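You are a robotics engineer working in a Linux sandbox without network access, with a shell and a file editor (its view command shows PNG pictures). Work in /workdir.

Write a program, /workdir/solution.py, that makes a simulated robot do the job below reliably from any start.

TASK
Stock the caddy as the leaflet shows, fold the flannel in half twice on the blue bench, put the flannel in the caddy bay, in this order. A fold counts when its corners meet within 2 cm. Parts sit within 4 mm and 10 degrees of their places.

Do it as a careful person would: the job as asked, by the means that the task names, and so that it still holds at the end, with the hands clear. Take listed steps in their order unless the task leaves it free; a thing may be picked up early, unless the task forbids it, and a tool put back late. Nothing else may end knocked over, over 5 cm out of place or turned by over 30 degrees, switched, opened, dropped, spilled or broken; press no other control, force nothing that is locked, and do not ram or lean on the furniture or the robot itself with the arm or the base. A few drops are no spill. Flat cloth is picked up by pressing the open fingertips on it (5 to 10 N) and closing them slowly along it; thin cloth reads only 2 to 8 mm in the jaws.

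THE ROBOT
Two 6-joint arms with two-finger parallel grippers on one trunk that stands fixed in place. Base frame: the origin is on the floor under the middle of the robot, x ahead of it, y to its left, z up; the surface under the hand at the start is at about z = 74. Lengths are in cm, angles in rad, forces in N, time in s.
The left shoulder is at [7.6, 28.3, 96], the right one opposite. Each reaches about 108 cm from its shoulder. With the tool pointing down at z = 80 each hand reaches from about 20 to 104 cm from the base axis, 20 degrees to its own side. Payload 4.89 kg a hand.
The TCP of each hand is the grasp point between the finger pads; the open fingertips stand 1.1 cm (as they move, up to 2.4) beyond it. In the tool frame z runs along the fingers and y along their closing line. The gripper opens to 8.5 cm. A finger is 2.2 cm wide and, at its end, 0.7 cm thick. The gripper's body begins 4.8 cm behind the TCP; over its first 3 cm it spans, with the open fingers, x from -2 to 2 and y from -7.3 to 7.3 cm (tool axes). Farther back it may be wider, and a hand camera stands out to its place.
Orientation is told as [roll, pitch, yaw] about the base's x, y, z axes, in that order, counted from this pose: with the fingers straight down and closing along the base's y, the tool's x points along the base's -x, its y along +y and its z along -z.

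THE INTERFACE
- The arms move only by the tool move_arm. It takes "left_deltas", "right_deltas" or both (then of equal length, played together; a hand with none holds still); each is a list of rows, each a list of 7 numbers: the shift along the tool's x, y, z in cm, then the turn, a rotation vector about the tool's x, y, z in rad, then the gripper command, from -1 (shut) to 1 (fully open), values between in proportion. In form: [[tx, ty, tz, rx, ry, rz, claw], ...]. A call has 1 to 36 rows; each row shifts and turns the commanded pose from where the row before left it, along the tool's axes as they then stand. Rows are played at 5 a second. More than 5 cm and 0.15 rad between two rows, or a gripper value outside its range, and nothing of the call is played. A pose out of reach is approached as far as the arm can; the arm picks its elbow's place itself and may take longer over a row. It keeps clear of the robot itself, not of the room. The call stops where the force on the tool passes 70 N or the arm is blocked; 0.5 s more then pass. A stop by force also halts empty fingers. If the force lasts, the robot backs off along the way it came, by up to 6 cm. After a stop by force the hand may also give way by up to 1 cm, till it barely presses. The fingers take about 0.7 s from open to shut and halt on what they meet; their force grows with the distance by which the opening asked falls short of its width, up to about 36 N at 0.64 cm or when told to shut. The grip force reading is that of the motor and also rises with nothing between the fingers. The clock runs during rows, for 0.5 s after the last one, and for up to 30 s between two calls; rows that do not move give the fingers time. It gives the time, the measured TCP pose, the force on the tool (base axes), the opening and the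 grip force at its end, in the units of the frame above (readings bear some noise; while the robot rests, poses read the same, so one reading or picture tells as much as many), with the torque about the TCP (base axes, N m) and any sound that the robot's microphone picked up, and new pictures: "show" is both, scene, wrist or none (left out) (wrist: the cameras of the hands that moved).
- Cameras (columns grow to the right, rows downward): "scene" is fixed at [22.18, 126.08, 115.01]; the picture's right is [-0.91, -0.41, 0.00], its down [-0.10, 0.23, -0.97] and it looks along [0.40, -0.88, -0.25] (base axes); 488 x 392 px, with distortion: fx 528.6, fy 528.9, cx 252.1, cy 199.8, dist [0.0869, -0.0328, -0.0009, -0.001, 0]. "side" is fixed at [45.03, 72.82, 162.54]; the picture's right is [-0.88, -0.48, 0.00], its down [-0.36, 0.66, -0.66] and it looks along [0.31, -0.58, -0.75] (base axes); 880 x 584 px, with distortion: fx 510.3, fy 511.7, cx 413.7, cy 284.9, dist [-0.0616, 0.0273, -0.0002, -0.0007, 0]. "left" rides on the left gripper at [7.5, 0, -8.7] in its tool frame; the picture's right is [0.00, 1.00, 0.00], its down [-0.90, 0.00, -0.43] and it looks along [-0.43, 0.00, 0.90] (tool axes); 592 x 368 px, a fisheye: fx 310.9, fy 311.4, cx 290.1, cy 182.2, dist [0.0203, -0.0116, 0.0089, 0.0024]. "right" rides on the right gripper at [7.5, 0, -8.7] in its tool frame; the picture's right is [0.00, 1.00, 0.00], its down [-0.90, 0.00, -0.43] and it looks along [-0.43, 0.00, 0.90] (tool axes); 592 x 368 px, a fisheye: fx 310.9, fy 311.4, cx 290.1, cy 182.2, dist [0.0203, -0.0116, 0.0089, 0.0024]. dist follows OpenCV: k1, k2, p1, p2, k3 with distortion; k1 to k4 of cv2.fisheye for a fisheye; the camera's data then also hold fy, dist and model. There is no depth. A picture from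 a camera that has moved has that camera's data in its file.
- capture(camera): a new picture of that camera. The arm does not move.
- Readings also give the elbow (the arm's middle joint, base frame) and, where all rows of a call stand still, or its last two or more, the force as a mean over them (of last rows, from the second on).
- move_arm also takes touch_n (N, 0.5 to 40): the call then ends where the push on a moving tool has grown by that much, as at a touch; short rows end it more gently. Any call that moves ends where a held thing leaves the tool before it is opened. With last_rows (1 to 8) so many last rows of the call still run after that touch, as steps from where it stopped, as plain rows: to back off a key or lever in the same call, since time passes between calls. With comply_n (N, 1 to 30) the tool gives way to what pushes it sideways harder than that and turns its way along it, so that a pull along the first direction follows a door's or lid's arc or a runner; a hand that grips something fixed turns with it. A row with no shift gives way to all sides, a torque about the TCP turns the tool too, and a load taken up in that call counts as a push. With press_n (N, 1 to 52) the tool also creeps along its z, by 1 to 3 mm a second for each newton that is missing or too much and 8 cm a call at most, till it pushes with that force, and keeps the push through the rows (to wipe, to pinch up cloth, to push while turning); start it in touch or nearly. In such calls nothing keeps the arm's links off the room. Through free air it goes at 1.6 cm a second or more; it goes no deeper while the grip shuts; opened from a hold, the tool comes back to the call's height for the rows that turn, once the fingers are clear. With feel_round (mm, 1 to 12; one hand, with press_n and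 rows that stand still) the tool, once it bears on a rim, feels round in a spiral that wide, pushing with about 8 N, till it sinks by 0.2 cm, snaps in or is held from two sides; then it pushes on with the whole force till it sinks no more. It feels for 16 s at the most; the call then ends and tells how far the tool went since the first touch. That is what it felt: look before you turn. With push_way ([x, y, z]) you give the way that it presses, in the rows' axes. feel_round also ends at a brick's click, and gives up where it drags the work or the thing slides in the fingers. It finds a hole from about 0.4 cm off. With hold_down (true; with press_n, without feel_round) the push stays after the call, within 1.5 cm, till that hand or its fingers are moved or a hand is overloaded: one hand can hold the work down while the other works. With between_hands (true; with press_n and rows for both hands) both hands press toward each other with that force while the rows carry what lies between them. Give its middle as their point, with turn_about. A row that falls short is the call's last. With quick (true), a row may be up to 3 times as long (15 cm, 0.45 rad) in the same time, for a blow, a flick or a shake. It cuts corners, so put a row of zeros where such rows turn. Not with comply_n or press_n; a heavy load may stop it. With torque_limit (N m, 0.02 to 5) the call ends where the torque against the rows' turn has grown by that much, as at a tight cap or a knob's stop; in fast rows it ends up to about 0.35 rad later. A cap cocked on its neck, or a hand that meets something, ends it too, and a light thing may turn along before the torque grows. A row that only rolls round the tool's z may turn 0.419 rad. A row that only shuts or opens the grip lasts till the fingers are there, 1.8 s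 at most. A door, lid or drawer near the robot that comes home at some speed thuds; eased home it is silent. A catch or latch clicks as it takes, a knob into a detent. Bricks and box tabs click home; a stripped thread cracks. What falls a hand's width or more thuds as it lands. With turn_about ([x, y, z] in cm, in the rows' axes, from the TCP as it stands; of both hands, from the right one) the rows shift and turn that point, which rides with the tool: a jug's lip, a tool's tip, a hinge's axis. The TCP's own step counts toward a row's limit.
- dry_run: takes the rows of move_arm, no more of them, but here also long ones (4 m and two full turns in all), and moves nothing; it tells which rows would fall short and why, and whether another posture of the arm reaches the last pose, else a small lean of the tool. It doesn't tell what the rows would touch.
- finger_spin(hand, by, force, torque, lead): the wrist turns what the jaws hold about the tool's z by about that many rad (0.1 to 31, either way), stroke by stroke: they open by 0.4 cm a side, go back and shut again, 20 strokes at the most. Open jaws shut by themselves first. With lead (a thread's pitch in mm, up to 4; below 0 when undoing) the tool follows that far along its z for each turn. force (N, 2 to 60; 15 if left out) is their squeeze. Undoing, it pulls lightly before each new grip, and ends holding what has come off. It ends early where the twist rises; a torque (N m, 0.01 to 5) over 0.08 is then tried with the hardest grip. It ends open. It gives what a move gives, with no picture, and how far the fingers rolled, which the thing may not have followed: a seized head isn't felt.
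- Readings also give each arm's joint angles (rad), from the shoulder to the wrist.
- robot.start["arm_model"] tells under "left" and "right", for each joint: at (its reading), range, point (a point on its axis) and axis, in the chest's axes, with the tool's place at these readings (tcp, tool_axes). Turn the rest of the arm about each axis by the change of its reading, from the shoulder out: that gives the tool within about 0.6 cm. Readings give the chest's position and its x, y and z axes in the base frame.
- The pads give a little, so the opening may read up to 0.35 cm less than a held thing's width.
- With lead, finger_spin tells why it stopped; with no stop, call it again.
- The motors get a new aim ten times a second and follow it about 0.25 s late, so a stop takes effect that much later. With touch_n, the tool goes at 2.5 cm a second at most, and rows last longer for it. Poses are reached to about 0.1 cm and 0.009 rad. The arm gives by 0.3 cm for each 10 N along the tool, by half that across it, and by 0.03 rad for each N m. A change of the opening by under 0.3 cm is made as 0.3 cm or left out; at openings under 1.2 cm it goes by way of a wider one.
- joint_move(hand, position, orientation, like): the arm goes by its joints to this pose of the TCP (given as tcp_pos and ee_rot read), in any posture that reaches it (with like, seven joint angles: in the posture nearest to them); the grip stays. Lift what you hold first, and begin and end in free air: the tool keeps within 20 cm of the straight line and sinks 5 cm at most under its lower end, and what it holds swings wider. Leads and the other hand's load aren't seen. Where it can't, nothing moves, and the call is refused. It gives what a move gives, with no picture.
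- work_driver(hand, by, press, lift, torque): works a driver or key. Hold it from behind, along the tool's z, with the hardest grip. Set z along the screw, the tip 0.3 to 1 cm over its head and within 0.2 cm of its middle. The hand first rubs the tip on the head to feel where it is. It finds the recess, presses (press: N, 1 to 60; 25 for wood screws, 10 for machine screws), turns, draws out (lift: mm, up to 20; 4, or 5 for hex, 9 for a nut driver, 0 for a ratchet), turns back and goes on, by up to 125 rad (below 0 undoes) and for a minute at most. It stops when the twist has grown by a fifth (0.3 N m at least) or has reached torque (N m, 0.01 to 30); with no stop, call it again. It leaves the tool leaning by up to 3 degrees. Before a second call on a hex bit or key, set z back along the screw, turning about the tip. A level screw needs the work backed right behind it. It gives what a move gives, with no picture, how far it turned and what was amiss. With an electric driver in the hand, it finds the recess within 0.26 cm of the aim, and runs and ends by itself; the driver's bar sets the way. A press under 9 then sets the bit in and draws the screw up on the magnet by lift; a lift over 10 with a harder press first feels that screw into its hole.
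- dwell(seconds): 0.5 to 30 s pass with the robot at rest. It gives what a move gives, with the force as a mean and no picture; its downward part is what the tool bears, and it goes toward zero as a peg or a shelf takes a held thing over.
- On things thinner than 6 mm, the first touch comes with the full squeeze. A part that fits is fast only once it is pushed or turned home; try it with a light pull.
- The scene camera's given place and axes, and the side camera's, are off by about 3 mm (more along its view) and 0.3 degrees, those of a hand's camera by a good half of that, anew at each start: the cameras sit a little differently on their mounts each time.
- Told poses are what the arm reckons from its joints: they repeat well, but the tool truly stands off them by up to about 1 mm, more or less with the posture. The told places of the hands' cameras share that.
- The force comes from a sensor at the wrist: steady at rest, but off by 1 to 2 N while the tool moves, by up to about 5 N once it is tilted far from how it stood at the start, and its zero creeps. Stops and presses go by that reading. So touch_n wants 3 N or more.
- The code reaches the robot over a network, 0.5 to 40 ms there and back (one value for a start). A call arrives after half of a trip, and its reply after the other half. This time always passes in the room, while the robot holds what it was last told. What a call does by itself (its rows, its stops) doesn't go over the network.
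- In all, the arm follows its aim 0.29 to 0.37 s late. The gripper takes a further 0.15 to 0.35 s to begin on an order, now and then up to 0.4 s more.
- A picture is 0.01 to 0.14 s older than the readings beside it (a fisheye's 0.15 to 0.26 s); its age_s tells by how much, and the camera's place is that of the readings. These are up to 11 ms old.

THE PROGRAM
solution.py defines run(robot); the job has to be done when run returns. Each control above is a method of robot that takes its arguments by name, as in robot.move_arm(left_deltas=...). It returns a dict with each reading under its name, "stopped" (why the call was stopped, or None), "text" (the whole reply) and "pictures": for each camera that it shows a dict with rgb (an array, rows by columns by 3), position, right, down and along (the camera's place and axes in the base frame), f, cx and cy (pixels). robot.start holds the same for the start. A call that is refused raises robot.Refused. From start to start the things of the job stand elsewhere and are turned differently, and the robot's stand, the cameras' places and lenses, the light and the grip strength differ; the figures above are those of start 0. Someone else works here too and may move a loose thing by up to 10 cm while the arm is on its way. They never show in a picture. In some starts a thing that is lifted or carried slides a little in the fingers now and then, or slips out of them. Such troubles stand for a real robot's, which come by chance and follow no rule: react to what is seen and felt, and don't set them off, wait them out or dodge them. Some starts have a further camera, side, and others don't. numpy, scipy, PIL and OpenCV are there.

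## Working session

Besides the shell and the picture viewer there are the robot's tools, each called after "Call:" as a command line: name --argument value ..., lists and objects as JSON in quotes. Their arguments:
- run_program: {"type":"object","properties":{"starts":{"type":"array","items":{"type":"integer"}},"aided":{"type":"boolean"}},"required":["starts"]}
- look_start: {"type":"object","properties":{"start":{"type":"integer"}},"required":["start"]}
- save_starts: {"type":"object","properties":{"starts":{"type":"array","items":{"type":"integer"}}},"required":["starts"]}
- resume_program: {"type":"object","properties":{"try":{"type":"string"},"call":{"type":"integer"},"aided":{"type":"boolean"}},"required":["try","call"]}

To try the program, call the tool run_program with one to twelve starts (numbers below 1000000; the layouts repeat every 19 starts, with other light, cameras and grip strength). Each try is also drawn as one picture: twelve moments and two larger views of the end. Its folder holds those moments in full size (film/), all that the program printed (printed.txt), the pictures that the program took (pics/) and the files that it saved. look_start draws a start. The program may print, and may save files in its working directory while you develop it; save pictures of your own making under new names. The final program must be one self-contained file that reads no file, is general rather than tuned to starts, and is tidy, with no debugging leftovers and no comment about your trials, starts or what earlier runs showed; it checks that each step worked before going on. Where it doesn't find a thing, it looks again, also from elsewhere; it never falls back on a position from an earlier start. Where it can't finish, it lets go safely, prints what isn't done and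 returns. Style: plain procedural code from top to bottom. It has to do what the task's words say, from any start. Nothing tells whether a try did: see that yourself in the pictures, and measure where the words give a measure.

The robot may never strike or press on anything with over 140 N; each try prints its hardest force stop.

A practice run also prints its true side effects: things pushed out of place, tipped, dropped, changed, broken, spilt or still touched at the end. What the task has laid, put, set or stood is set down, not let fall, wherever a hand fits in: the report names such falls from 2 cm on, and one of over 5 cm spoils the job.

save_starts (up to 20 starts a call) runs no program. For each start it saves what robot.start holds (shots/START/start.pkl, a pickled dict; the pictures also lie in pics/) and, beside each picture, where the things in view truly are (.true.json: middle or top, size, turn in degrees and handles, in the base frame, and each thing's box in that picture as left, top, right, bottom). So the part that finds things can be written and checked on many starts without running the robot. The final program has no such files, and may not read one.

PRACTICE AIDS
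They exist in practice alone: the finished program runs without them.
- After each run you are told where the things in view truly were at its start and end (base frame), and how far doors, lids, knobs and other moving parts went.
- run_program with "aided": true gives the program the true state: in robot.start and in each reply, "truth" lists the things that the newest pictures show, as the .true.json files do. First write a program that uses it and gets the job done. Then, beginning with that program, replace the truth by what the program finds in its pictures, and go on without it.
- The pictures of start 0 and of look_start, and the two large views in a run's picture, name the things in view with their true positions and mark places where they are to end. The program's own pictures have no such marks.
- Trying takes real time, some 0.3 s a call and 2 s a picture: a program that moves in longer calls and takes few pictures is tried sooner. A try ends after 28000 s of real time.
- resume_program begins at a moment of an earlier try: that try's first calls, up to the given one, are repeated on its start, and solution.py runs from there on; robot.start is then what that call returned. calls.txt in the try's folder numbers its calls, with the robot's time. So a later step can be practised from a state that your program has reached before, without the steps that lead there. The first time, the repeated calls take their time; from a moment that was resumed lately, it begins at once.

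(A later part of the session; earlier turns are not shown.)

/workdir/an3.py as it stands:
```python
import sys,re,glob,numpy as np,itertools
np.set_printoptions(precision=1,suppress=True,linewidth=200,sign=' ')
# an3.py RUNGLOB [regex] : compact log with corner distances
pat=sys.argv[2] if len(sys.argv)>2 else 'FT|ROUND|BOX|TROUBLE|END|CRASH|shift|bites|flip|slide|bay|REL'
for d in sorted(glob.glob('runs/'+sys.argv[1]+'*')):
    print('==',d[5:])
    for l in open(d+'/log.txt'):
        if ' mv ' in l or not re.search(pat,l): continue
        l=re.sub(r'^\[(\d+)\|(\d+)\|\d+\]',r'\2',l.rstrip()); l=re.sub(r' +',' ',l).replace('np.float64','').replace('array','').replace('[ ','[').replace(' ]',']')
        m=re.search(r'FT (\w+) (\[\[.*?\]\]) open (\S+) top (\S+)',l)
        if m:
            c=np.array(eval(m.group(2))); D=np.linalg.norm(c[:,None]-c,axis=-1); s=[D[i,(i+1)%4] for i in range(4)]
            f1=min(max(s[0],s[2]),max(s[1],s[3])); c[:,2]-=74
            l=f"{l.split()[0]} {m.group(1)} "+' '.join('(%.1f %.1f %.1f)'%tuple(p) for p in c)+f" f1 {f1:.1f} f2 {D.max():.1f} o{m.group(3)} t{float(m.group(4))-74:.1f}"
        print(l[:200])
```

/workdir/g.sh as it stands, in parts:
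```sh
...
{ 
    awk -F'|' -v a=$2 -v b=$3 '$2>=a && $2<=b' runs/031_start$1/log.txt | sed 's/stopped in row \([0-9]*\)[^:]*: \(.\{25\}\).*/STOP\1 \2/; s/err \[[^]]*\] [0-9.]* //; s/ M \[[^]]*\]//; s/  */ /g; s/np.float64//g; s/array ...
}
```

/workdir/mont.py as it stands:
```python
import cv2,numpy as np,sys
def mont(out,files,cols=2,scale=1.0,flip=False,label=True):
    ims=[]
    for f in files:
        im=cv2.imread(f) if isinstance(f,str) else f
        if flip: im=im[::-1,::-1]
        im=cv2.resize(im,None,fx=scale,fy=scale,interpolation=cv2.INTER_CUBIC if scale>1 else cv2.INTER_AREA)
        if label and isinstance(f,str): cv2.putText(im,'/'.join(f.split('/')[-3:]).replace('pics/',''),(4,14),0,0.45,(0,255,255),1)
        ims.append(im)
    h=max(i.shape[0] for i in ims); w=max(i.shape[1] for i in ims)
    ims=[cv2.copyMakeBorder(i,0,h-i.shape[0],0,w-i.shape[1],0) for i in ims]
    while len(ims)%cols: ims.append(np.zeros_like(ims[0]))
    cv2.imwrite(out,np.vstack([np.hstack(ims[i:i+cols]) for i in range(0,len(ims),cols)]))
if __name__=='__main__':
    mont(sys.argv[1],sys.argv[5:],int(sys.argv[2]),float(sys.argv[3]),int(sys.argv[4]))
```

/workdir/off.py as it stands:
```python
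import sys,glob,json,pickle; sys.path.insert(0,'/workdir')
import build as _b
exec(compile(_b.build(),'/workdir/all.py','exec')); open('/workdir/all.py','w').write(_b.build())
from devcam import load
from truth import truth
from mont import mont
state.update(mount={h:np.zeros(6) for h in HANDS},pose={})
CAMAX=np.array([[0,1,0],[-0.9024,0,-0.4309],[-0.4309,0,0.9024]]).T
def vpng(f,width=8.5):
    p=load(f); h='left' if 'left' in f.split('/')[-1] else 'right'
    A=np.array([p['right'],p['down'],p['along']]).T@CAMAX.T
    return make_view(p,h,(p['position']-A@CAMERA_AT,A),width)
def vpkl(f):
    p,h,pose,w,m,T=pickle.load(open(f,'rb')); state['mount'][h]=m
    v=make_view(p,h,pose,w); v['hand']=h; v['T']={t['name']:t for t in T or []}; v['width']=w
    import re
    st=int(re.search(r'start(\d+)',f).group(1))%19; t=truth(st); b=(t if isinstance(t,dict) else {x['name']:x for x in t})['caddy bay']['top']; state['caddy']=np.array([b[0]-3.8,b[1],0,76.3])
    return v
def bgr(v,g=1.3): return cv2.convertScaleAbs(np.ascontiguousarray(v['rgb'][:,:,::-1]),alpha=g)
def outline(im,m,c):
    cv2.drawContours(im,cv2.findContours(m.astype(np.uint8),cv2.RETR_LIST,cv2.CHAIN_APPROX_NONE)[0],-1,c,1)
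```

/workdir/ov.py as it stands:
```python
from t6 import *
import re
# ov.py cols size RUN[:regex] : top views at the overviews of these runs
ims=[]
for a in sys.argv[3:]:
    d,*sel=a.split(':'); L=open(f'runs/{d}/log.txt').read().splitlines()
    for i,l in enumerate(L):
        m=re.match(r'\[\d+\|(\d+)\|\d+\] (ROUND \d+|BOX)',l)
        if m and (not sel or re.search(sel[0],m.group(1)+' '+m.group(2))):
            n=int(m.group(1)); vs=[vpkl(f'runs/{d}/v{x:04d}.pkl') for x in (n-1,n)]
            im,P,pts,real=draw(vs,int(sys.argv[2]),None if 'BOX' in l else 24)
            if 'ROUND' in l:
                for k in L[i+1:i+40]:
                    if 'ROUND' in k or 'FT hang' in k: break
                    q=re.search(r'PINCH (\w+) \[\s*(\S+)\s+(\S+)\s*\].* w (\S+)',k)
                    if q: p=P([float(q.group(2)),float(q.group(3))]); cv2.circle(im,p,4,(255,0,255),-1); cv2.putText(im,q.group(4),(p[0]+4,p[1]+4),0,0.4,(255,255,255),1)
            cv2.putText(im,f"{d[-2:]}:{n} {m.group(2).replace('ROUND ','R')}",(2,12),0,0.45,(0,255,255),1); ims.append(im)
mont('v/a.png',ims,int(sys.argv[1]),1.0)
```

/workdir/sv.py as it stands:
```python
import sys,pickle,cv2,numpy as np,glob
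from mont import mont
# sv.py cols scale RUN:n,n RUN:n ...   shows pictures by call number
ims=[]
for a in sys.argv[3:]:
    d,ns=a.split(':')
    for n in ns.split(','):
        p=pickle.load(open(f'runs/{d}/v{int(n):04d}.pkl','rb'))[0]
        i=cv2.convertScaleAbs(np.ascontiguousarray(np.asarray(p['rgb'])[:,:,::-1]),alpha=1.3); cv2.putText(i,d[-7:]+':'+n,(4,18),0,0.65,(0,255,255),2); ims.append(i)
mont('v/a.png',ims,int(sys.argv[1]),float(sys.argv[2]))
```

```bash
cd /workdir; for s in 34 39 40; do echo == $s; grep -v '   mv\|   look' runs/038_start$s/log.txt | sed 's/np.float64//g; s/array//g' | cut -c1-330 | head -n 14; done; ls runs/038_start39 | head -20; python3 sv.py 3 0.9 038_start34:204 038_start39:2,3,5,6 038_start40:57
```

```text
== 34
[20|15|36] caddy [ 77.44 -33.2    0.    76.3 ] [ 0.06 -0.04  0.02 -0.23  0.04  0.01] 174.0 {'name': 'caddy bay', 'top': [81.2, -33.2, 74.5], 'size': [21.0, 21.4], 'yaw': -90.0}
[20|15|38] spotted jar [(([66.42, 46.94, 76.3 ]), (0.67)), (([77.52, 51.55, 76.3 ]), (0.15)), (([66.57, 46.9 , 76.3 ]), (0.6))]
[20|15|46] spotted brush [(([62.34, 27.04, 75.9 ]), (0.56)), (([62.36, 26.73, 75.9 ]), (0.36)), (([103.75,  -7.89,  75.9 ]), (0.37)), (([62.32, 27.01, 75.9 ]), (0.45))]
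[20|15|49] spotted eraser [(([77.99, 50.55, 75.7 ]), (0.62)), (([78.01, 50.86, 75.7 ]), (0.46)), (([78.07, 50.42, 75.7 ]), (0.58)), (([62.38, 17.78, 76.4 ]), (0.33))]
[20|15|53] spotted white dauber [(([61.58, -3.09, 76.95]), (0.76)), (([61.63, -3.61, 76.95]), (0.63)), (([113.8 ,   0.94,  75.05]), (0.44))]
[20|15|55] spotted red dauber [(([76.6 ,  4.56, 76.95]), (0.7)), (([76.68,  4.1 , 76.95]), (0.69)), (([76.77,  4.55, 76.95]), (0.74)), (([76.71,  4.2 , 76.95]), (0.6))]
[33|18|71] close jar (([66.46, 46.94, 76.3 ]), (0.85), ([0., 0., 1.]))
[33|18|71] grip 1.89 [0.26 0.   0.  ] [66.46 46.94 76.6 ] 4.4 2.0 [0. 0. 1.]
[35|20|74] pregrasp jar [66.43 46.9  76.3 ] 0.011 0.83 first [66.46 46.94 76.3 ] 0.011
[47|29|89] held 4.4 [-0.02 -0.    2.47]
[54|32|99] set down at [64.25  0.  ] [-0.03 -0.06 -0.01] [0.25 0.   0.  ] -0.05
[64|37|111] close jar (([64.34, -0.08, 76.3 ]), (0.82), ([0., 0., 1.]))
[64|37|111] grip 3.05 [0.52 0.   0.  ] [64.34 -0.08 76.6 ] 4.4 2.0 True
[66|39|114] pregrasp jar [64.28 -0.1  76.3 ] 0.01 0.83 first [64.34 -0.08 76.3 ] -0.001
== 39
[20|15|37] caddy [ 77.42 -38.07   0.    76.3 ] [-0.05 -0.15  0.25  0.05  0.25  0.02] 174.25 {'name': 'caddy bay', 'top': [81.2, -38.2, 74.5], 'size': [21.0, 21.4], 'yaw': -90.0}
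[20|15|39] spotted jar [(([86.24, 37.46, 76.3 ]), (0.36)), (([62.03, 36.42, 76.2 ]), (0.23)), (([86.77, 37.31, 76.3 ]), (0.36)), (([62.61, 12.75, 76.3 ]), (0.41))]
[20|15|51] spotted brush [(([62.78, 31.17, 75.9 ]), (0.57)), (([62.78, 32.65, 75.9 ]), (0.35)), (([102.15,  -9.02,  78.5 ]), (0.34)), (([63.02, 11.63, 75.9 ]), (0.58))]
[20|15|55] spotted eraser [(([86.77, 37.6 , 75.7 ]), (0.67)), (([87.22, 38.54, 75.7 ]), (0.55)), (([87.01, 37.6 , 75.7 ]), (0.66)), (([87.25, 38.82, 75.7 ]), (0.54))]
[20|15|57] spotted white dauber [(([64.25, 19.51, 76.95]), (0.77)), (([64.42, 20.19, 76.95]), (0.36)), (([64.32, 20.27, 76.95]), (0.44))]
[20|15|60] spotted red dauber [(([76.51,  2.71, 76.95]), (0.72)), (([76.92,  3.23, 76.95]), (0.67)), (([76.7 ,  2.74, 76.95]), (0.77)), (([76.87,  3.29, 76.95]), (0.6))]
[31|17|72] close jar (([100.57,  -3.75,  76.3 ]), (0.44), ([ 0.,  0., -1.]))
[34|19|77] close jar (([104.13, -25.53,  76.2 ]), (0.45), ([-1.,  0.,  0.]))
[36|21|81] close jar None
[42|27|99] spotted jar [(([61.93, 40.15, 76.3 ]), (0.37)), (([61.92, 35.98, 76.2 ]), (0.28)), (([86.71, 37.28, 76.3 ]), (0.36)), (([62.5 , 12.73, 76.3 ]), (0.42))]
[50|30|107] close jar (([100.52,  -3.77,  76.3 ]), (0.43), ([ 0.,  0., -1.]))
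[52|32|112] close jar (([103.13, -25.24,  76.2 ]), (0.46), ([-1.,  0.,  0.]))
[55|34|117] close jar None
[61|40|132] spotted jar [(([61.9 , 40.15, 76.3 ]), (0.36)), (([61.8 , 35.79, 76.2 ]), (0.26)), (([86.75, 37.32, 76.3 ]), (0.36)), (([62.55, 12.74, 76.3 ]), (0.41))]
== 40
[20|15|35] caddy [ 77.36 -43.19   0.    76.3 ] [ 0.17  0.03  0.43 -0.18  0.   -0.  ] 173.75 {'name': 'caddy bay', 'top': [81.2, -43.2, 74.5], 'size': [21.0, 21.4], 'yaw': -90.0}
[20|15|37] spotted jar [(([73.85, 41.21, 76.3 ]), (0.75)), (([73.48, 42.25, 76.3 ]), (0.52)), (([73.9 , 41.42, 76.3 ]), (0.7)), (([62.27,  8.16, 76.3 ]), (0.37))]
[20|15|45] spotted brush [(([63.5 , 42.35, 75.9 ]), (0.53)), (([63.3 , 42.91, 75.9 ]), (0.29)), (([63.07, 43.52, 75.3 ]), (0.41)), (([62.64,  6.57, 75.9 ]), (0.57))]
[20|15|48] spotted eraser [(([83.93, 29.63, 75.7 ]), (0.71)), (([83.61, 29.94, 75.7 ]), (0.59)), (([84.09, 29.72, 75.7 ]), (0.7)), (([83.6 , 30.03, 75.7 ]), (0.53))]
[20|15|51] spotted white dauber [(([64.45, 23.68, 76.95]), (0.78)), (([63.94, 24.01, 76.95]), (0.31)), (([63.89, 24.11, 76.95]), (0.24))]
[20|15|53] spotted red dauber [(([72.39, 29.63, 76.95]), (0.7)), (([71.95, 30.04, 76.95]), (0.45)), (([72.49, 29.74, 76.95]), (0.59)), (([71.89, 30.03, 76.95]), (0.31))]
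[33|18|65] close jar (([74.06, 41.26, 76.3 ]), (0.89), ([0., 0., 1.]))
[33|18|65] grip 1.89 [0.26 0.   0.  ] [74.06 41.26 76.6 ] 4.4 2.0 [0. 0. 1.]
[35|20|69] pregrasp jar [74.06 41.26 76.3 ] 0.03 0.87 first [74.06 41.26 76.3 ] 0.036
[43|25|80] held 4.4 [-0.05 -0.    2.54]
[51|28|91] set down at [64.   -7.25] [-0.04 -0.05  0.01] [0.23 0.   0.  ] -0.05
[61|33|104] close jar (([63.73, -7.42, 76.3 ]), (0.86), ([0., 0., 1.]))
[61|33|104] grip 3.09 [0.26 0.   0.  ] [63.73 -7.42 76.6 ] 4.4 2.0 True
[63|35|108] pregrasp jar [63.73 -7.36 76.3 ] -0.015 0.86 first [63.73 -7.42 76.3 ] -0.007
calls.txt
film
film.png
log.txt
pics
printed.txt
solution.py
v0002.pkl
v0003.pkl
v0005.pkl
v0006.pkl
v0009.pkl
v0011.pkl
v0013.pkl
v0015.pkl
v0017.pkl
v0019.pkl
v0021.pkl
v0023.pkl
v0024.pkl
```

View /workdir/v/a.png

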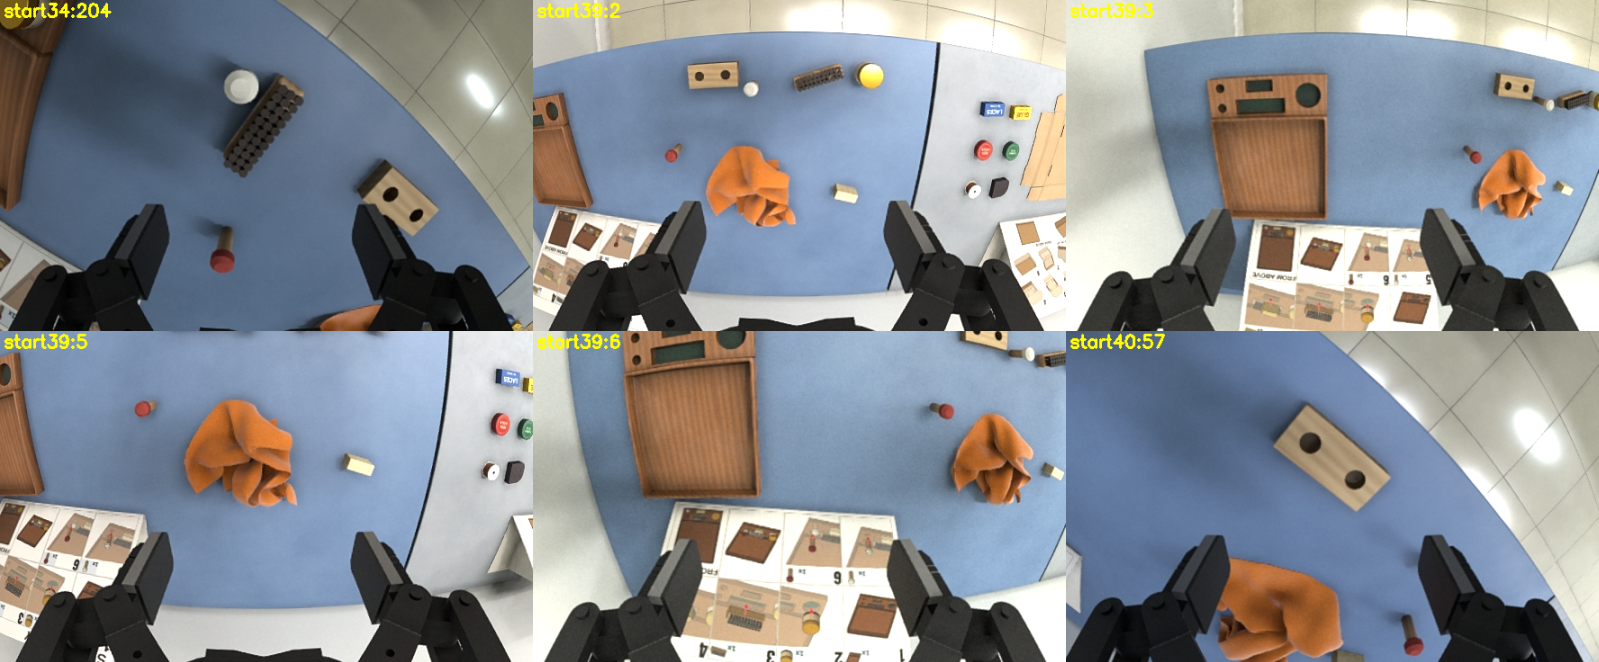

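```bash
cd /workdir; for s in 32 36 37; do python3 an3.py 038_start$s 'ROUND|BOX|SPREAD|TROUBLE|KITE|slide|flip|GAVEUP' | cut -c1-150; done
```

```text
== 038_start32
28 TROUBLE the grip on the jar failed
259 ROUND 0 folds 0 share 0.25 stale 0
259 BOX 0 [96.86 17.6 -0.09 18.97 14.93] wrong 14.47 ragged 1.80 [2.67 1.56 3.26 0.05]
259 SPREAD None
271 KITE 30.9 [86.79 -12.8] {'right': (([90.43, -5.63]), ([-0.92, 0.38]))}
285 KITE 28.9 [79.45 6.37] {'left': (([85.88, 3.73]), ([-0.42, -0.91]))}
299 KITE 34.3 [77.2 -14.34] {'right': (([80.19, -11.78]), ([-0.69, 0.72]))}
314 ROUND 1 folds 0 share 0.5 stale 0
314 BOX 0 [84.38 -0.07 0.62 24.18 26.21] wrong 6.79 ragged 5.73 [-2.29 7.99 0.28 3.63]
314 SPREAD None
325 KITE 35.1 [80.83 12.8] {'left': (([87.3 , 9.72]), ([-0.39, -0.92]))}
340 ROUND 2 folds 0 share 0.52 stale 0
340 BOX 0 [86.78 -0.98 -0.02 16.03 31.89] wrong 13.37 ragged 2.58 [0.3 -1.21 3.76 0.99]
340 SPREAD None
352 KITE 31.9 [78.76 -13.73] {'right': (([73.06, -9.4]), ([0.53, 0.85]))}
366 KITE 29.0 [86.81 7.87] {'left': (([90.88, 3.87]), ([-0.81, -0.59]))}
380 KITE 35.8 [80.75 -18.25] {'right': (([76.01, -11.63]), ([0.9 , 0.43]))}
395 ROUND 3 folds 0 share 0.54 stale 1
395 BOX 0 [87.3 -1.17 -0.06 18.02 32.04] wrong 11.38 ragged 2.75 [2.1 -3.19 6.47 3.85]
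395 SPREAD None
407 KITE 34.9 [76.73 11.86] {'left': (([83.32, 8.32]), ([-0.45, -0.89]))}
422 ROUND 4 folds 0 share 0.4 stale 2
422 BOX 0 [80.86 0.48 -0.72 26.94 24.43] wrong 6.06 ragged 8.53 [13.47 0.14 1.22 0.17]
422 SPREAD None
433 KITE 26.2 [83.97 -8.88] {'right': (([86.15, -1.71]), ([-0.99, 0.16]))}
448 KITE 27.2 [87.46 6.01] {'left': (([91.05, 5.22]), ([-0.27, -0.96]))}
462 KITE 36.8 [80.9 -19.29] {'right': (([87.91, -15.21]), ([-0.45, 0.89]))}
477 ROUND 5 folds 0 share 0.57 stale 3
477 BOX 0 [88.43 -2.57 -0.06 18.92 33.53] wrong 10.48 ragged 3.48 [1.24 -3.66 7.7 3.19]
477 SPREAD None
489 KITE 36.7 [92.88 14.74] {'left': (([86.95, 10.65]), ([0.44, -0.9]))}
504 ROUND 6 folds 0 share 0.51 stale 0
504 BOX 0 [83.36 2.85 0.59 21. 28.67] wrong 8.40 ragged 6.02 [-5.84 9.01 1.88 -0.15]
504 SPREAD None
516 KITE 35.2 [72.02 -14.9] {'right': (([79.94, -14.56]), ([0.04, 1.]))}
531 ROUND 7 folds 0 share 0.39 stale 1
531 BOX 0 [86.11 -1.99 -0. 11.94 35.35] wrong 17.46 ragged 3.99 [0.72 -1.47 3.74 7.]
531 SPREAD ((19.5), False, ([4.]))
548 ROUND 8 folds 0 share 0.51 stale 2
548 BOX 0 [86.5 -8.78 -0.19 25.3 27.07] wrong 5.93 ragged 6.41 [-1.36 7.92 1.02 3.75]
548 SPREAD None
560 KITE 35.0 [76.67 11.82] {'left': (([83.89, 9.38]), ([-0.35, -0.94]))}
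575 ROUND 9 folds 0 share 0.43 stale 3
575 BOX 0 [87.02 0.77 0.08 13.92 31.16] wrong 15.48 ragged 4.23 [-5.23 -0.52 1.78 6.04]
575 SPREAD ((21.1), False, ([4.]))
592 ROUND 10 folds 0 share 0.47 stale 0
592 BOX 0 [73.3 -11.4 0.46 20.97 27.07] wrong 8.43 ragged 4.49 [-0.2 6.94 0.99 1.7]
592 SPREAD ((17.2), False, ([4.]))
609 ROUND 11 folds 0 share 0.52 stale 1
609 BOX 0 [88.68 -14.04 0.73 31.6 19.81] wrong 9.59 ragged 4.48 [8.01 0.05 7.63 -1.69]
609 SPREAD ((20.5), False, ([4.]))
617 TROUBLE the flannel slipped out of the fingers
631 ROUND 12 folds 0 share 0.33 stale 2
631 BOX 0 [86.27 -5.29 -0.21 10.62 34.57] wrong 18.78 ragged 1.72 [4.5 1.71 0.34 2.81]
631 SPREAD None
643 KITE 33.3 [68.59 -10.66] {'right': (([74.93, -9.35]), ([-0.14, 0.99]))}
658 ROUND 13 folds 0 share 0.47 stale 3
658 BOX 0 [87.5 -1.55 0. 18.35 32.25] wrong 11.05 ragged 4.72 [0.92 0.22 8.39 6.32]
658 SPREAD ((23.4), False, ([4.]))
675 ROUND 14 folds 0 share 0.47 stale 0
675 BOX 0 [75.64 -10.64 -0. 18.45 31.16] wrong 10.95 ragged 4.11 [1.24 0.34 7.41 5.24]
675 SPREAD ((22.7), False, ([4.]))
692 ROUND 15 folds 0 share 0.5 stale 1
692 BOX 0 [75.48 -9.15 0.04 18.46 34.29] wrong 10.94 ragged 4.80 [0.93 0.84 7.8 6.53]
692 SPREAD ((24.0), False, ([4.]))
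706 GAVEUP the flannel is not folded
== 038_start36
20 TROUBLE the jar is not where it was
146 TROUBLE the eraser slipped out of the fingers
215 TROUBLE the white dauber slipped out of the fingers
318 ROUND 0 folds 0 share 0.24 stale 0
318 BOX 0 [90.05 25.05 0.32 17.69 18.15] wrong 14.85 ragged 5.02 [4.49 0.38 3.89 -0.32]
318 SPREAD None
330 KITE 31.5 [64.77 -9.44] {'right': (([70.11, -5.64]), ([-0.73, 0.69]))}
345 KITE 33.2 [80.26 15.69] {'left': (([76.57, 13.99]), ([0.7 , -0.72]))}
360 ROUND 1 folds 0 share 0.47 stale 0
360 BOX 0 [74.85 3.54 -0.02 13.86 33.99] wrong 15.54 ragged 2.77 [0.37 0.78 4.04 1.66]
360 SPREAD ((13.7), False, ([4.]))
377 ROUND 2 folds 0 share 0.56 stale 0
377 BOX 0 [71.77 1.13 -0.03 29.99 21.79] wrong 7.61 ragged 5.50 [6.52 0.01 -0.86 1.46]
377 SPREAD ((24.1), np.True_, ([4., 2.]))
395 ROUND 3 folds 0 share 0.94 stale 0
395 BOX 0 [71.33 0.92 0.02 28.76 32.79] wrong 0.64 ragged 1.01 [0.64 3.2 0.81 0.01]
395 SPREAD ((24.9), np.True_, ([4., 4.]))
412 ROUND 4 folds 0 share 0.97 stale 0
412 BOX 0 [74.8 -0.61 0.01 28.75 32.83] wrong 0.65 ragged 0.46 [-0.03 -0.08 0.86 0.63]
412 slide -3.48 [74.8 -0.61 0.01 28.75 32.83] [66.33 -2.05 -0.]
423 ROUND 5 folds 0 share 0.95 stale 0
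423 BOX 0 [67.21 -1.99 0. 28.03 32.84] wrong 1.37 ragged 0.62 [0.53 1.81 0.74 0.4]
423 SPREAD ((24.6), False, ([4.]))
440 ROUND 6 folds 0 share 0.98 stale 1
440 BOX 0 [74.82 -2.21 0.01 28.62 33.05] wrong 0.78 ragged 0.45 [0.05 -1.01 0.7 0.3]
440 slide -3.48 [74.82 -2.21 0.01 28.62 33.05] [66.27 -2.05 -0.]
451 ROUND 7 folds 0 share 0.94 stale 1
451 BOX 0 [67.24 -2.07 0.01 28.31 32.73] wrong 1.09 ragged 0.65 [0.13 2.04 0.62 0.07]
451 SPREAD ((25.0), np.True_, ([4., 4.]))
468 ROUND 8 folds 0 share 0.98 stale 2
468 BOX 0 [74.59 -2. 0. 28.71 33.02] wrong 0.69 ragged 0.43 [0.05 -0.69 0.87 0.29]
468 slide -3.5 [74.59 -2. 0. 28.71 33.02] [66.31 -2.05 -0.]
479 ROUND 9 folds 0 share 0.95 stale 2
479 BOX 0 [67.19 -2.19 0.01 28.46 32.71] wrong 0.94 ragged 0.62 [-0.04 1.88 0.67 0.16]
479 slide -2.59 [67.19 -2.19 0.01 28.46 32.71] [66.18 -3.55 -0.]
490 ROUND 10 folds 0 share 0.93 stale 2
490 BOX 0 [66.7 -3.13 0.01 27.38 33.] wrong 2.02 ragged 0.53 [-0.27 0.8 0.85 0.25]
490 SPREAD None
501 KITE 34.4 [60.84 -9.87] {'right': (([64.05, -9.03]), ([0.14, 0.99]))}
516 ROUND 11 folds 0 share 0.68 stale 3
516 BOX 0 [76.58 0.52 0.15 20.42 32.76] wrong 8.98 ragged 1.54 [0.11 0.04 2.16 -1.6]
516 SPREAD ((25.1), np.True_, ([4., 4.]))
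533 ROUND 12 folds 0 share 0.65 stale 0
533 BOX 0 [79.05 -5.4 -0. 20.13 31.7] wrong 9.27 ragged 1.52 [2.62 2.02 1. -1.18]
533 SPREAD ((25.5), False, ([4.]))
553 ROUND 13 folds 0 share 0.59 stale 1
553 BOX 0 [79.95 -6.18 0.04 18.95 30.16] wrong 10.45 ragged 1.49 [2.06 1.9 -0.11 -0.2]
553 SPREAD None
564 KITE 33.6 [74.38 -12.32] {'right': (([78.29, -6.04]), ([-0.9 , 0.44]))}
579 ROUND 14 folds 0 share 0.59 stale 2
579 BOX 0 [74.57 3.98 0.54 23.13 32.05] wrong 6.27 ragged 5.69 [-1.88 9.46 0.02 1.86]
579 SPREAD None
586 TROUBLE the flannel slipped out of the fingers
593 ROUND 15 folds 0 share 0.58 stale 3
593 BOX 0 [74.58 3.86 0.55 23.26 31.85] wrong 6.14 ragged 5.89 [-1.78 9.87 -0.34 1.7]
593 SPREAD ((25.1), np.True_, ([3.9, 4.]))
607 GAVEUP the flannel is not folded
== 038_start37
268 ROUND 0 folds 0 share 0.28 stale 0
268 BOX 0 [89.12 28.18 0.01 16.52 17.96] wrong 15.04 ragged 2.11 [3.36 -0.08 0.38 0.13]
268 SPREAD None
280 KITE 29.4 [72.65 -8.08] {'right': (([78.19, -2.66]), ([-0.78, 0.62]))}
294 KITE 27.2 [73.8 11.94] {'left': (([72.62, 8.08]), ([0.98, -0.21]))}
309 KITE 32.6 [65.85 -9.49] {'right': (([66.15, -5.33]), ([0.9 , 0.43]))}
324 ROUND 1 folds 0 share 0.42 stale 0
324 BOX 0 [73.86 3.55 -0.6 22.86 26.33] wrong 6.67 ragged 7.28 [10.8 0.38 0.09 0.21]
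324 SPREAD ((21.4), np.True_, ([4., 4.]))
341 ROUND 2 folds 0 share 0.97 stale 0
341 BOX 0 [73. -4.76 -0.01 32.51 29.06] wrong 0.49 ragged 0.30 [0.55 0.11 -0.13 0.7]
341 slide -3.57 [73. -4.76 -0.01 32.51 29.06] [68.37 -4.52 -0.]
352 ROUND 3 folds 0 share 0.97 stale 0
352 BOX 0 [69.26 -4.58 -0.01 32.33 29.04] wrong 0.67 ragged 0.38 [0.69 0.17 -0.04 0.68]
352 slide -3.79 [69.26 -4.58 -0.01 32.33 29.04] [68.28 -4.52 -0.]
363 ROUND 4 folds 0 share 0.92 stale 0
363 BOX 0 [69.28 -4.61 -0.01 30.61 29.05] wrong 2.39 ragged 0.37 [0.21 0.25 -0.02 0.61]
363 SPREAD ((20.7), np.True_, ([4., 4.]))
380 ROUND 5 folds 0 share 0.98 stale 0
380 BOX 0 [72.81 -3.95 -0.05 32.88 28.92] wrong 0.48 ragged 0.38 [0.28 0.09 -0.25 0.85]
380 slide -2.55 [72.81 -3.95 -0.05 32.88 28.92] [68.56 -5.02 -0.]
391 ROUND 6 folds 0 share 0.96 stale 0
391 BOX 0 [69.14 -5.11 -0.02 32.11 29.01] wrong 0.89 ragged 0.36 [0.89 0. -0.24 0.76]
391 slide -3.77 [69.14 -5.11 -0.02 32.11 29.01] [68.17 -4.52 -0.]
402 ROUND 7 folds 0 share 0.91 stale 0
402 BOX 0 [69.09 -4.71 -0.01 30.31 28.99] wrong 2.69 ragged 0.41 [-0.18 0.07 -0.25 0.74]
402 SPREAD ((20.5), np.True_, ([4., 4.]))
419 ROUND 8 folds 0 share 0.98 stale 1
419 BOX 0 [73.2 -4.36 -0.01 33.01 28.88] wrong 0.52 ragged 0.42 [0.36 -0.02 0.26 1.04]
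419 slide -3.57 [73.2 -4.36 -0.01 33.01 28.88] [68.62 -4.52 -0.]
430 ROUND 9 folds 0 share 0.97 stale 1
430 BOX 0 [69.29 -4.58 -0.01 32.4 29.] wrong 0.60 ragged 0.36 [0.69 0.06 0.06 0.79]
430 slide -3.79 [69.29 -4.58 -0.01 32.4 29.] [68.32 -4.52 -0.]
441 ROUND 10 folds 0 share 0.92 stale 1
441 BOX 0 [69.28 -4.63 -0.01 30.79 28.97] wrong 2.21 ragged 0.34 [0.31 -0.14 0.03 0.75]
441 SPREAD ((20.8), np.True_, ([4., 4.]))
458 ROUND 11 folds 0 share 0.99 stale 2
458 BOX 0 [73.29 -4.65 -0.01 33.03 29.] wrong 0.40 ragged 0.35 [0.34 0.05 0.05 1.1]
458 slide -3.57 [73.29 -4.65 -0.01 33.03 29.] [68.63 -4.52 -0.]
469 ROUND 12 folds 0 share 0.97 stale 2
469 BOX 0 [69.33 -4.79 -0.01 32.38 29.1] wrong 0.62 ragged 0.38 [0.68 -0.06 -0.05 0.72]
469 slide -3.78 [69.33 -4.79 -0.01 32.38 29.1] [68.31 -4.52 -0.]
480 ROUND 13 folds 0 share 0.92 stale 2
480 BOX 0 [69.24 -4.72 -0.01 30.54 29.06] wrong 2.46 ragged 0.37 [0.28 0.01 -0.1 0.78]
480 SPREAD None
492 KITE 35.2 [84.95 16.97] {'left': (([77.67, 15.39]), ([0.22, -0.98]))}
507 ROUND 14 folds 0 share 0.6 stale 3
507 BOX 0 [77.7 4.96 0.29 18.24 32.81] wrong 11.16 ragged 2.29 [-1.55 2.9 0.36 -0.]
507 SPREAD ((25.0), np.True_, ([4., 4.]))
524 ROUND 15 folds 0 share 0.98 stale 0
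524 BOX 0 [74.21 -4.74 -0.02 29.1 32.92] wrong 0.30 ragged 0.53 [0.03 1.68 1.13 0.2]
524 slide -0.65 [74.21 -4.74 -0.02 29.1 32.92] [66.67 -4.52 -0.]
532 GAVEUP the flannel is not folded
```

```bash
cd /workdir; for s in 41 45 48 33 35 38; do python3 an3.py 038_start$s 'ROUND|BOX|SPREAD|TROUBLE|KITE|flip|GAVEUP' | cut -c1-150 | sed 's/BOX \([0-9]\) \[\S* \S* \S* /BOX \1 [/' | awk '/ROUND/{printf "\n%s R%s f%s s%s", $1,$3,$5,$7; next} /==/{printf "\n%s", $0; next} {$1=""; printf " |%s", $0}' | sed 's/ wrong / w/; s/ ragged / r/; s/KITE \(\S*\) [^|]*/KITE \1/g' | cut -c1-220; done
```

```text
== 038_start41
232 R0 f0 s0.26 | BOX 0 [19.01 16.68] w13.99 r4.06 [3.02 2.36 5.48 -0.] | SPREAD None | KITE 31.4| KITE 23.3| KITE 32.6
290 R1 f0 s0.37 | BOX 0 [11.02 32.51] w18.38 r1.69 [-0.19 1.99 0.58 1.26] | SPREAD ((21.1), False, ([4.]))
307 R2 f0 s0.52 | BOX 0 [20.34 28.] w9.06 r3.38 [3.52 2.57 -0.74 0.89] | SPREAD ((19.5), np.True_, ([4. , 3.9]))
324 R3 f0 s0.53 | BOX 0 [21.26 27.41] w8.14 r3.42 [4.3 2.74 -0.61 1.21] | SPREAD ((12.6), False, ([4.])) | TROUBLE an arm was stopped while it carried the flannel
345 R4 f0 s0.34 | BOX 0 [35.39 11.93] w17.47 r3.66 [3.72 0.73 3.9 -2.78] | SPREAD None | KITE 26.1| KITE 25.8| KITE 38.4
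402 R5 f0 s0.52 | BOX 0 [14.47 40.45] w14.93 r4.75 [0.72 -0.43 7.11 7.34] | SPREAD ((20.4), np.True_, ([4., 4.])) | TROUBLE the flannel slipped out of the fingers
423 R6 f0 s0.34 | BOX 0 [25.38 15.43] w13.97 r3.82 [0.78 5.74 2.97 -1.07] | SPREAD None | KITE 37.0
453 R7 f0 s0.4 | BOX 0 [11.03 36.05] w18.37 r1.34 [1.15 1.22 0.57 3.25] | SPREAD ((25.4), np.True_, ([4., 4.]))
470 R8 f0 s0.97 | BOX 0 [28.81 32.91] w0.59 r0.77 [2.12 -1.31 -0.09 1.71] | SPREAD None | KITE 36.0
497 R9 f0 s0.67 | BOX 0 [28.64 31.04] w1.96 r7.30 [0.79 13.28 0.16 0.57] | SPREAD None | KITE 31.8| KITE 32.2
540 R10 f0 s0.5 | BOX 0 [13.81 36.01] w15.59 r2.66 [1.02 1.17 2.43 3.23] | SPREAD ((25.1), np.True_, ([4., 4.]))
557 R11 f0 s0.93 | BOX 0 [29.01 31.44] w1.56 r0.40 [-0.12 1.68 0.09 0.11] | SPREAD None | KITE 33.6
586 R12 f0 s0.47 | BOX 0 [13.94 34.17] w15.46 r1.98 [0.63 0.54 2.75 2.75] | SPREAD ((25.2), np.True_, ([4., 4.]))
606 R13 f0 s0.49 | BOX 0 [13.99 35.22] w15.41 r1.83 [0.37 1.86 1.72 3.69] | SPREAD ((20.7), False, ([4.]))
623 R14 f0 s0.5 | BOX 0 [19.96 27.56] w9.44 r4.00 [2.09 2.24 0.48 0.8] | SPREAD ((12.2), False, ([4.]))
640 R15 f0 s0.58 | BOX 0 [31.96 20.21] w9.19 r4.23 [0.62 -0.66 0.33 4.17] | SPREAD ((24.6), np.True_, ([4., 4.])) | GAVEUP the flannel is not folded

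== 038_start45 | TROUBLE the grip on the jar failed | TROUBLE the eraser does not go into its pocket
263 R0 f0 s0.3 | BOX 0 [20.49 17.07] w12.51 r3.34 [0.77 1.05 1.2 5.6] | SPREAD None | KITE 28.1| KITE 30.6
307 R1 f0 s0.28 | BOX 0 [8.79 31.7] w20.61 r2.12 [-1.83 -0.6 2.08 2.7] | SPREAD None | KITE 32.0| KITE 31.2
348 R2 f0 s0.49 | BOX 0 [20.28 28.67] w9.12 r4.93 [-1.77 8.82 1.5 0.53] | SPREAD ((21.3), False, ([4.]))
365 R3 f0 s0.97 | BOX 0 [32.89 28.7] w0.70 r0.46 [0.19 1.63 0.94 -0.04] | SPREAD ((21.3), False, ([4.]))
385 R4 f0 s0.97 | BOX 0 [33.03 28.88] w0.52 r0.48 [0.01 0.6 1.08 0.22]
396 R5 f0 s0.93 | BOX 0 [31.78 28.55] w1.22 r1.04 [-0.84 0.64 1.42 0.18]
407 R6 f0 s0.89 | BOX 0 [29.95 28.66] w3.05 r0.44 [-0.46 0.37 1.46 0.1] | SPREAD ((21.4), False, ([4.]))
424 R7 f0 s0.98 | BOX 0 [33.06 28.87] w0.53 r0.40 [0.19 0.41 1.06 -0.07]
435 R8 f0 s0.96 | BOX 0 [32.4 28.67] w0.73 r0.64 [-0.35 0.23 1.11 0.05]
446 R9 f0 s0.91 | BOX 0 [30.81 28.67] w2.19 r0.39 [0. -0.03 1.15 0.18] | SPREAD ((21.3), False, ([4.]))
463 R10 f0 s0.98 | BOX 0 [33.04 28.84] w0.56 r0.45 [0.24 0.36 0.97 0.07]
474 R11 f0 s0.95 | BOX 0 [31.87 28.68] w1.13 r0.61 [-0.65 0.42 1.08 0.29]
485 R12 f0 s0.9 | BOX 0 [30.27 28.71] w2.73 r0.39 [-0.1 0.28 1.01 0.27] | SPREAD None | KITE 35.3
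512 R13 f0 s0.5 | BOX 0 [20. 28.78] w9.40 r5.58 [-0.06 9.25 0.24 -1.08] | SPREAD None | KITE 33.4| TROUBLE the flannel is not where it was
539 R14 f0 s0.34 | BOX 0 [11.66 32.26] w17.74 r1.95 [1.8 5.73 1.79 -0.19] | SPREAD None | KITE 27.1| KITE 28.5| KITE 34.4
594 R15 f0 s0.55 | BOX 0 [17.83 31.87] w11.57 r2.94 [-1.89 4.42 0.49 0.51] | SPREAD ((24.9), np.True_, ([4., 4.])) | GAVEUP the flannel is not folded

== 038_start48
231 R0 f0 s0.26 | BOX 0 [21.08 16.18] w13.22 r4.34 [4.25 1.52 5.66 0.23] | SPREAD None | KITE 32.7| KITE 34.6
272 R1 f0 s0.47 | BOX 0 [15.62 33.12] w13.78 r2.48 [0.21 -0.61 4.99 3.31] | SPREAD ((26.7), False, ([4.]))
289 R2 f0 s0.46 | BOX 0 [18.91 34.38] w10.49 r5.13 [-0.22 0. 8.03 7.79] | SPREAD None | KITE 36.8
316 R3 f0 s0.63 | BOX 0 [27.44 33.27] w1.96 r8.51 [-0.24 15.14 1.49 0.22] | SPREAD None | KITE 36.4
343 R4 f0 s0.55 | BOX 0 [23.68 30.07] w5.72 r6.20 [12.05 -1.91 -0.54 -0.15] | SPREAD None | KITE 36.0
370 R5 f0 s0.51 | BOX 0 [24.91 26.25] w6.75 r5.62 [0.26 9.02 -0.07 1.07] | SPREAD None | KITE 32.6| KITE 35.5
410 R6 f0 s0.71 | BOX 0 [21.63 32.5] w7.77 r1.30 [2.9 -1.3 -0.05 0.16] | SPREAD ((25.5), np.True_, ([4., 4.]))
427 R7 f0 s0.73 | BOX 0 [22.76 32.9] w6.64 r2.63 [3.54 -0.45 0.45 0.07] | SPREAD ((25.5), np.True_, ([4., 4.]))
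444 R8 f0 s1.0 | BOX 0 [29.19 33.06] w0.21 r0.88 [1.78 -0.82 -0.29 0.62] | SPREAD ((25.7), np.True_, ([4., 4.]))
461 R9 f0 s0.98 | BOX 0 [29.05 32.73] w0.35 r0.57 [1.49 0.17 -0.12 0.86]
472 R10 f0 s0.95 | BOX 0 [28.76 32.76] w0.64 r1.26 [0.55 2.12 -0.35 0.81] | SPREAD ((25.6), np.True_, ([4., 4.]))
489 R11 f0 s1.0 | BOX 0 [29.39 33.11] w0.11 r0.56 [1.56 0.6 -0.26 0.83]
500 R12 f0 s1.0 | BOX 0 [29.38 33.1] w0.10 r0.47 [0.65 0.54 -0.15 0.66] | flip draw 0 pitch 0.0
523 R13 f1 s0.5 | BOX 1 [14.52 33.57] w0.57 r0.15 [0.19 0.34 0.18 0.35]
534 R14 f1 s0.51 | BOX 1 [33.88 14.57] w0.88 r0.22 [0.01 0.34 0.2 0.25] | flip draw 1 pitch 0.2
557 R15 f2 s0.28 | BOX 2 [18.25 14.8] w1.75 r0.37 [0.54 0.07 0.4 1.16] | SPREAD None | KITE 20.4| KITE 37.5| GAVEUP the flannel is not folded

== 038_start33
210 R0 f0 s0.24 | BOX 0 [14.53 17.57] w15.43 r2.29 [3.6 0.46 0.88 -1.02] | SPREAD None | KITE 33.8
240 R1 f0 s0.72 | BOX 0 [23.07 32.76] w6.33 r2.73 [-1.36 4.25 0.54 0.21] | SPREAD ((25.7), np.True_, ([4., 4.]))
257 R2 f0 s0.98 | BOX 0 [28.74 33.32] w0.66 r0.50 [0.35 0.77 0.69 0.2]
268 R3 f0 s0.98 | BOX 0 [28.36 33.34] w1.04 r0.41 [0.29 0.88 0.66 0.04]
279 R4 f0 s0.93 | BOX 0 [27.27 33.06] w2.13 r0.51 [0.23 0.83 0.63 0.11] | SPREAD ((25.4), np.True_, ([4. , 3.9]))
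296 R5 f0 s0.99 | BOX 0 [28.87 33.3] w0.53 r0.51 [0.35 -0.44 0.44 0.27]
307 R6 f0 s0.98 | BOX 0 [28.83 33.21] w0.57 r0.50 [0.37 1.68 0.5 0.11] | SPREAD ((25.2), np.True_, ([4., 4.]))
324 R7 f0 s1.0 | BOX 0 [28.96 33.35] w0.44 r0.54 [0.45 -0.86 0.59 0.34]
335 R8 f0 s0.97 | BOX 0 [28.88 33.18] w0.52 r0.57 [0.36 1.81 0.43 0.07] | flip draw 0 pitch -0.1
358 R9 f1 s0.5 | BOX 1 [14.39 33.65] w0.65 r0.18 [0.18 0.19 0.16 0.21]
369 R10 f1 s0.5 | BOX 1 [33.46 14.54] w0.46 r0.26 [0.23 0.16 0.3 0.05] | flip draw 0 pitch 0.0
392 R11 f2 s0.26 | BOX 2 [16.97 14.84] w0.47 r0.17 [0.09 0.26 0.71 0.24]
404 R12 f2 s0.27 | BOX 2 [14.93 17.01] w0.51 r0.52 [-0.2 0.37 0.52 0.08]

== 038_start35 | TROUBLE the fingers met something beside the brush | TROUBLE the fingers met something beside the brush | TROUBLE the fingers met something beside the brush
229 R0 f0 s0.21 | BOX 0 [14.36 16.66] w16.34 r2.72 [2.49 0.18 2.05 1.08] | SPREAD None | KITE 33.6
256 R1 f0 s0.69 | BOX 0 [27.75 30.57] w2.43 r5.94 [0.9 10.83 0. 2.2] | SPREAD ((20.9), np.True_, ([4., 4.]))
273 R2 f0 s0.97 | BOX 0 [32.63 28.9] w0.50 r0.49 [0.52 -0.18 0.95 0.09]
284 R3 f0 s0.97 | BOX 0 [32.66 28.93] w0.47 r0.64 [0.3 1.75 -0.04 0.26] | SPREAD ((20.9), np.True_, ([4., 4.]))
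301 R4 f0 s0.97 | BOX 0 [32.95 28.76] w0.64 r0.64 [0.2 -0.07 0.69 0.75]
312 R5 f0 s0.99 | BOX 0 [33.05 29.09] w0.31 r0.43 [0.5 0.84 0.04 0.29] | flip draw 0 pitch 0.0
335 R6 f1 s0.5 | BOX 1 [16.5 29.58] w0.18 r0.35 [0.57 -0. 0.69 0.16]
346 R7 f1 s0.51 | BOX 1 [29.75 16.66] w0.35 r0.23 [0.3 0.22 -0.1 0.31] | flip draw 1 pitch -0.3
369 R8 f2 s0.25 | BOX 2 [14.5 17.07] w0.57 r0.22 [0.69 0.19 0.24 0.27]
380 R9 f2 s0.26 | BOX 2 [17.24 14.59] w0.74 r0.74 [-0.15 0.75 0.31 0.42]

== 038_start38
218 R0 f0 s0.27 | BOX 0 [17.57 18.28] w14.72 r3.84 [4.91 0.19 2.44 0.42] | SPREAD None | KITE 30.8| KITE 36.7
260 R1 f0 s0.54 | BOX 0 [26.88 27.64] w5.36 r7.41 [0.9 13. 0.39 -0.38] | SPREAD ((21.6), np.True_, ([4., 4.]))
277 R2 f0 s0.96 | BOX 0 [32.22 28.87] w0.78 r0.32 [0.02 0.56 -0.2 0.21]
288 R3 f0 s0.97 | BOX 0 [32.57 28.85] w0.55 r0.23 [0.16 0.47 0.17 0.4]
299 R4 f0 s0.92 | BOX 0 [30.91 28.84] w2.09 r0.28 [0.15 0.22 0.2 0.3] | SPREAD ((20.5), np.True_, ([4., 4.]))
316 R5 f0 s0.97 | BOX 0 [32.56 28.96] w0.44 r0.24 [0.15 0.6 -0.02 0.1]
327 R6 f0 s0.98 | BOX 0 [32.72 29.09] w0.31 r0.20 [0.28 0.48 0.24 0.42]
338 R7 f0 s0.93 | BOX 0 [30.83 29.11] w2.17 r0.29 [0.07 0.47 0.32 0.42] | SPREAD ((20.6), np.True_, ([4., 4.]))
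355 R8 f0 s0.97 | BOX 0 [32.59 29.02] w0.41 r0.27 [0.12 0.62 0.67 0.02]
366 R9 f0 s0.97 | BOX 0 [32.65 28.93] w0.47 r0.25 [0.21 0.57 0.51 0.2] | flip draw 1 pitch 0.1
389 R10 f1 s0.5 | BOX 1 [16.52 29.27] w0.13 r0.17 [0.22 0.24 0.39 0.46]
400 R11 f1 s0.49 | BOX 1 [29.11 16.33] w0.29 r0.20 [0.37 0.33 0.21 0.39] | flip draw 1 pitch -0.1
423 R12 f2 s0.25 | BOX 2 [14.53 16.81] w0.31 r0.17 [0.26 0.42 0.05 0.72]
435 R13 f2 s0.26 | BOX 2 [16.87 14.73] w0.37 r0.61 [0.51 0.06 0.17 0.34]
```

```bash
cd /workdir; cat t6.py | head -30; python3 ov.py 6 260 '038_start32:ROUND' '038_start48:ROUND [0-7]$'
```

```text
from off import *
import time
def draw(vs,size=380,R=None):
    pts,real=flannel_outline(vs); cs=find_corners(pts,real); v=vs[0]
    c=(pts.min(0)+pts.max(0))/2; R=R or max((pts.max(0)-pts.min(0)).max()/2+4,12); k=size/(2*R)
    g=np.stack(np.mgrid[:size,:size],-1); xy=c+R-g/k
    px=project(v,np.concatenate([xy,np.full((size,size,1),74.1)],-1)).astype(np.float32)
    im=cv2.remap(bgr(v),px[...,0],px[...,1],cv2.INTER_LINEAR)
    P=lambda p: tuple(int(x) for x in ((c+R-np.asarray(p)[:2])*k)[::-1])
    for p,r in zip(pts[::4],real[::4]): cv2.circle(im,P(p),1,(0,255,0) if r else (0,0,255),-1)
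    T=vs[-1]['T'].get('flannel') or v['T'].get('flannel')
    if T:
        for i,q in enumerate(T['own_corners']): cv2.circle(im,P(q),5,(255,255,255),1)
    for q in cs:
        for a,l in zip(q['arms'],q['lengths']): cv2.line(im,P(q['apex']),P(q['apex']+a*min(l,3)),(0,255,255),1)
        cv2.putText(im,f"{q['score']:.1f}",P(q['apex']+q['inward']*3),0,0.45,(255,255,255),1)
    return im,P,pts,real
if __name__=='__main__':
    fs=[['005_start0/v0002','005_start0/v0003','005_start0/v0005','005_start0/v0006'],['008_start0/v0017','008_start0/v0018'],['009_start0/v0019','009_start0/v0020'],['009_start0/v0035','009_start0/v0036'],['010_start0/v0013'],['010_start0/v0039'],['007_start0/v0010'],['005_start7/v0146']]
    ims=[]
    for f in fs:
        t=time.time(); ims.append(draw([vpkl('runs/'+x+'.pkl') for x in f])[0]); print(time.time()-t)
    mont('v/a.png',ims,4,0.9)
```

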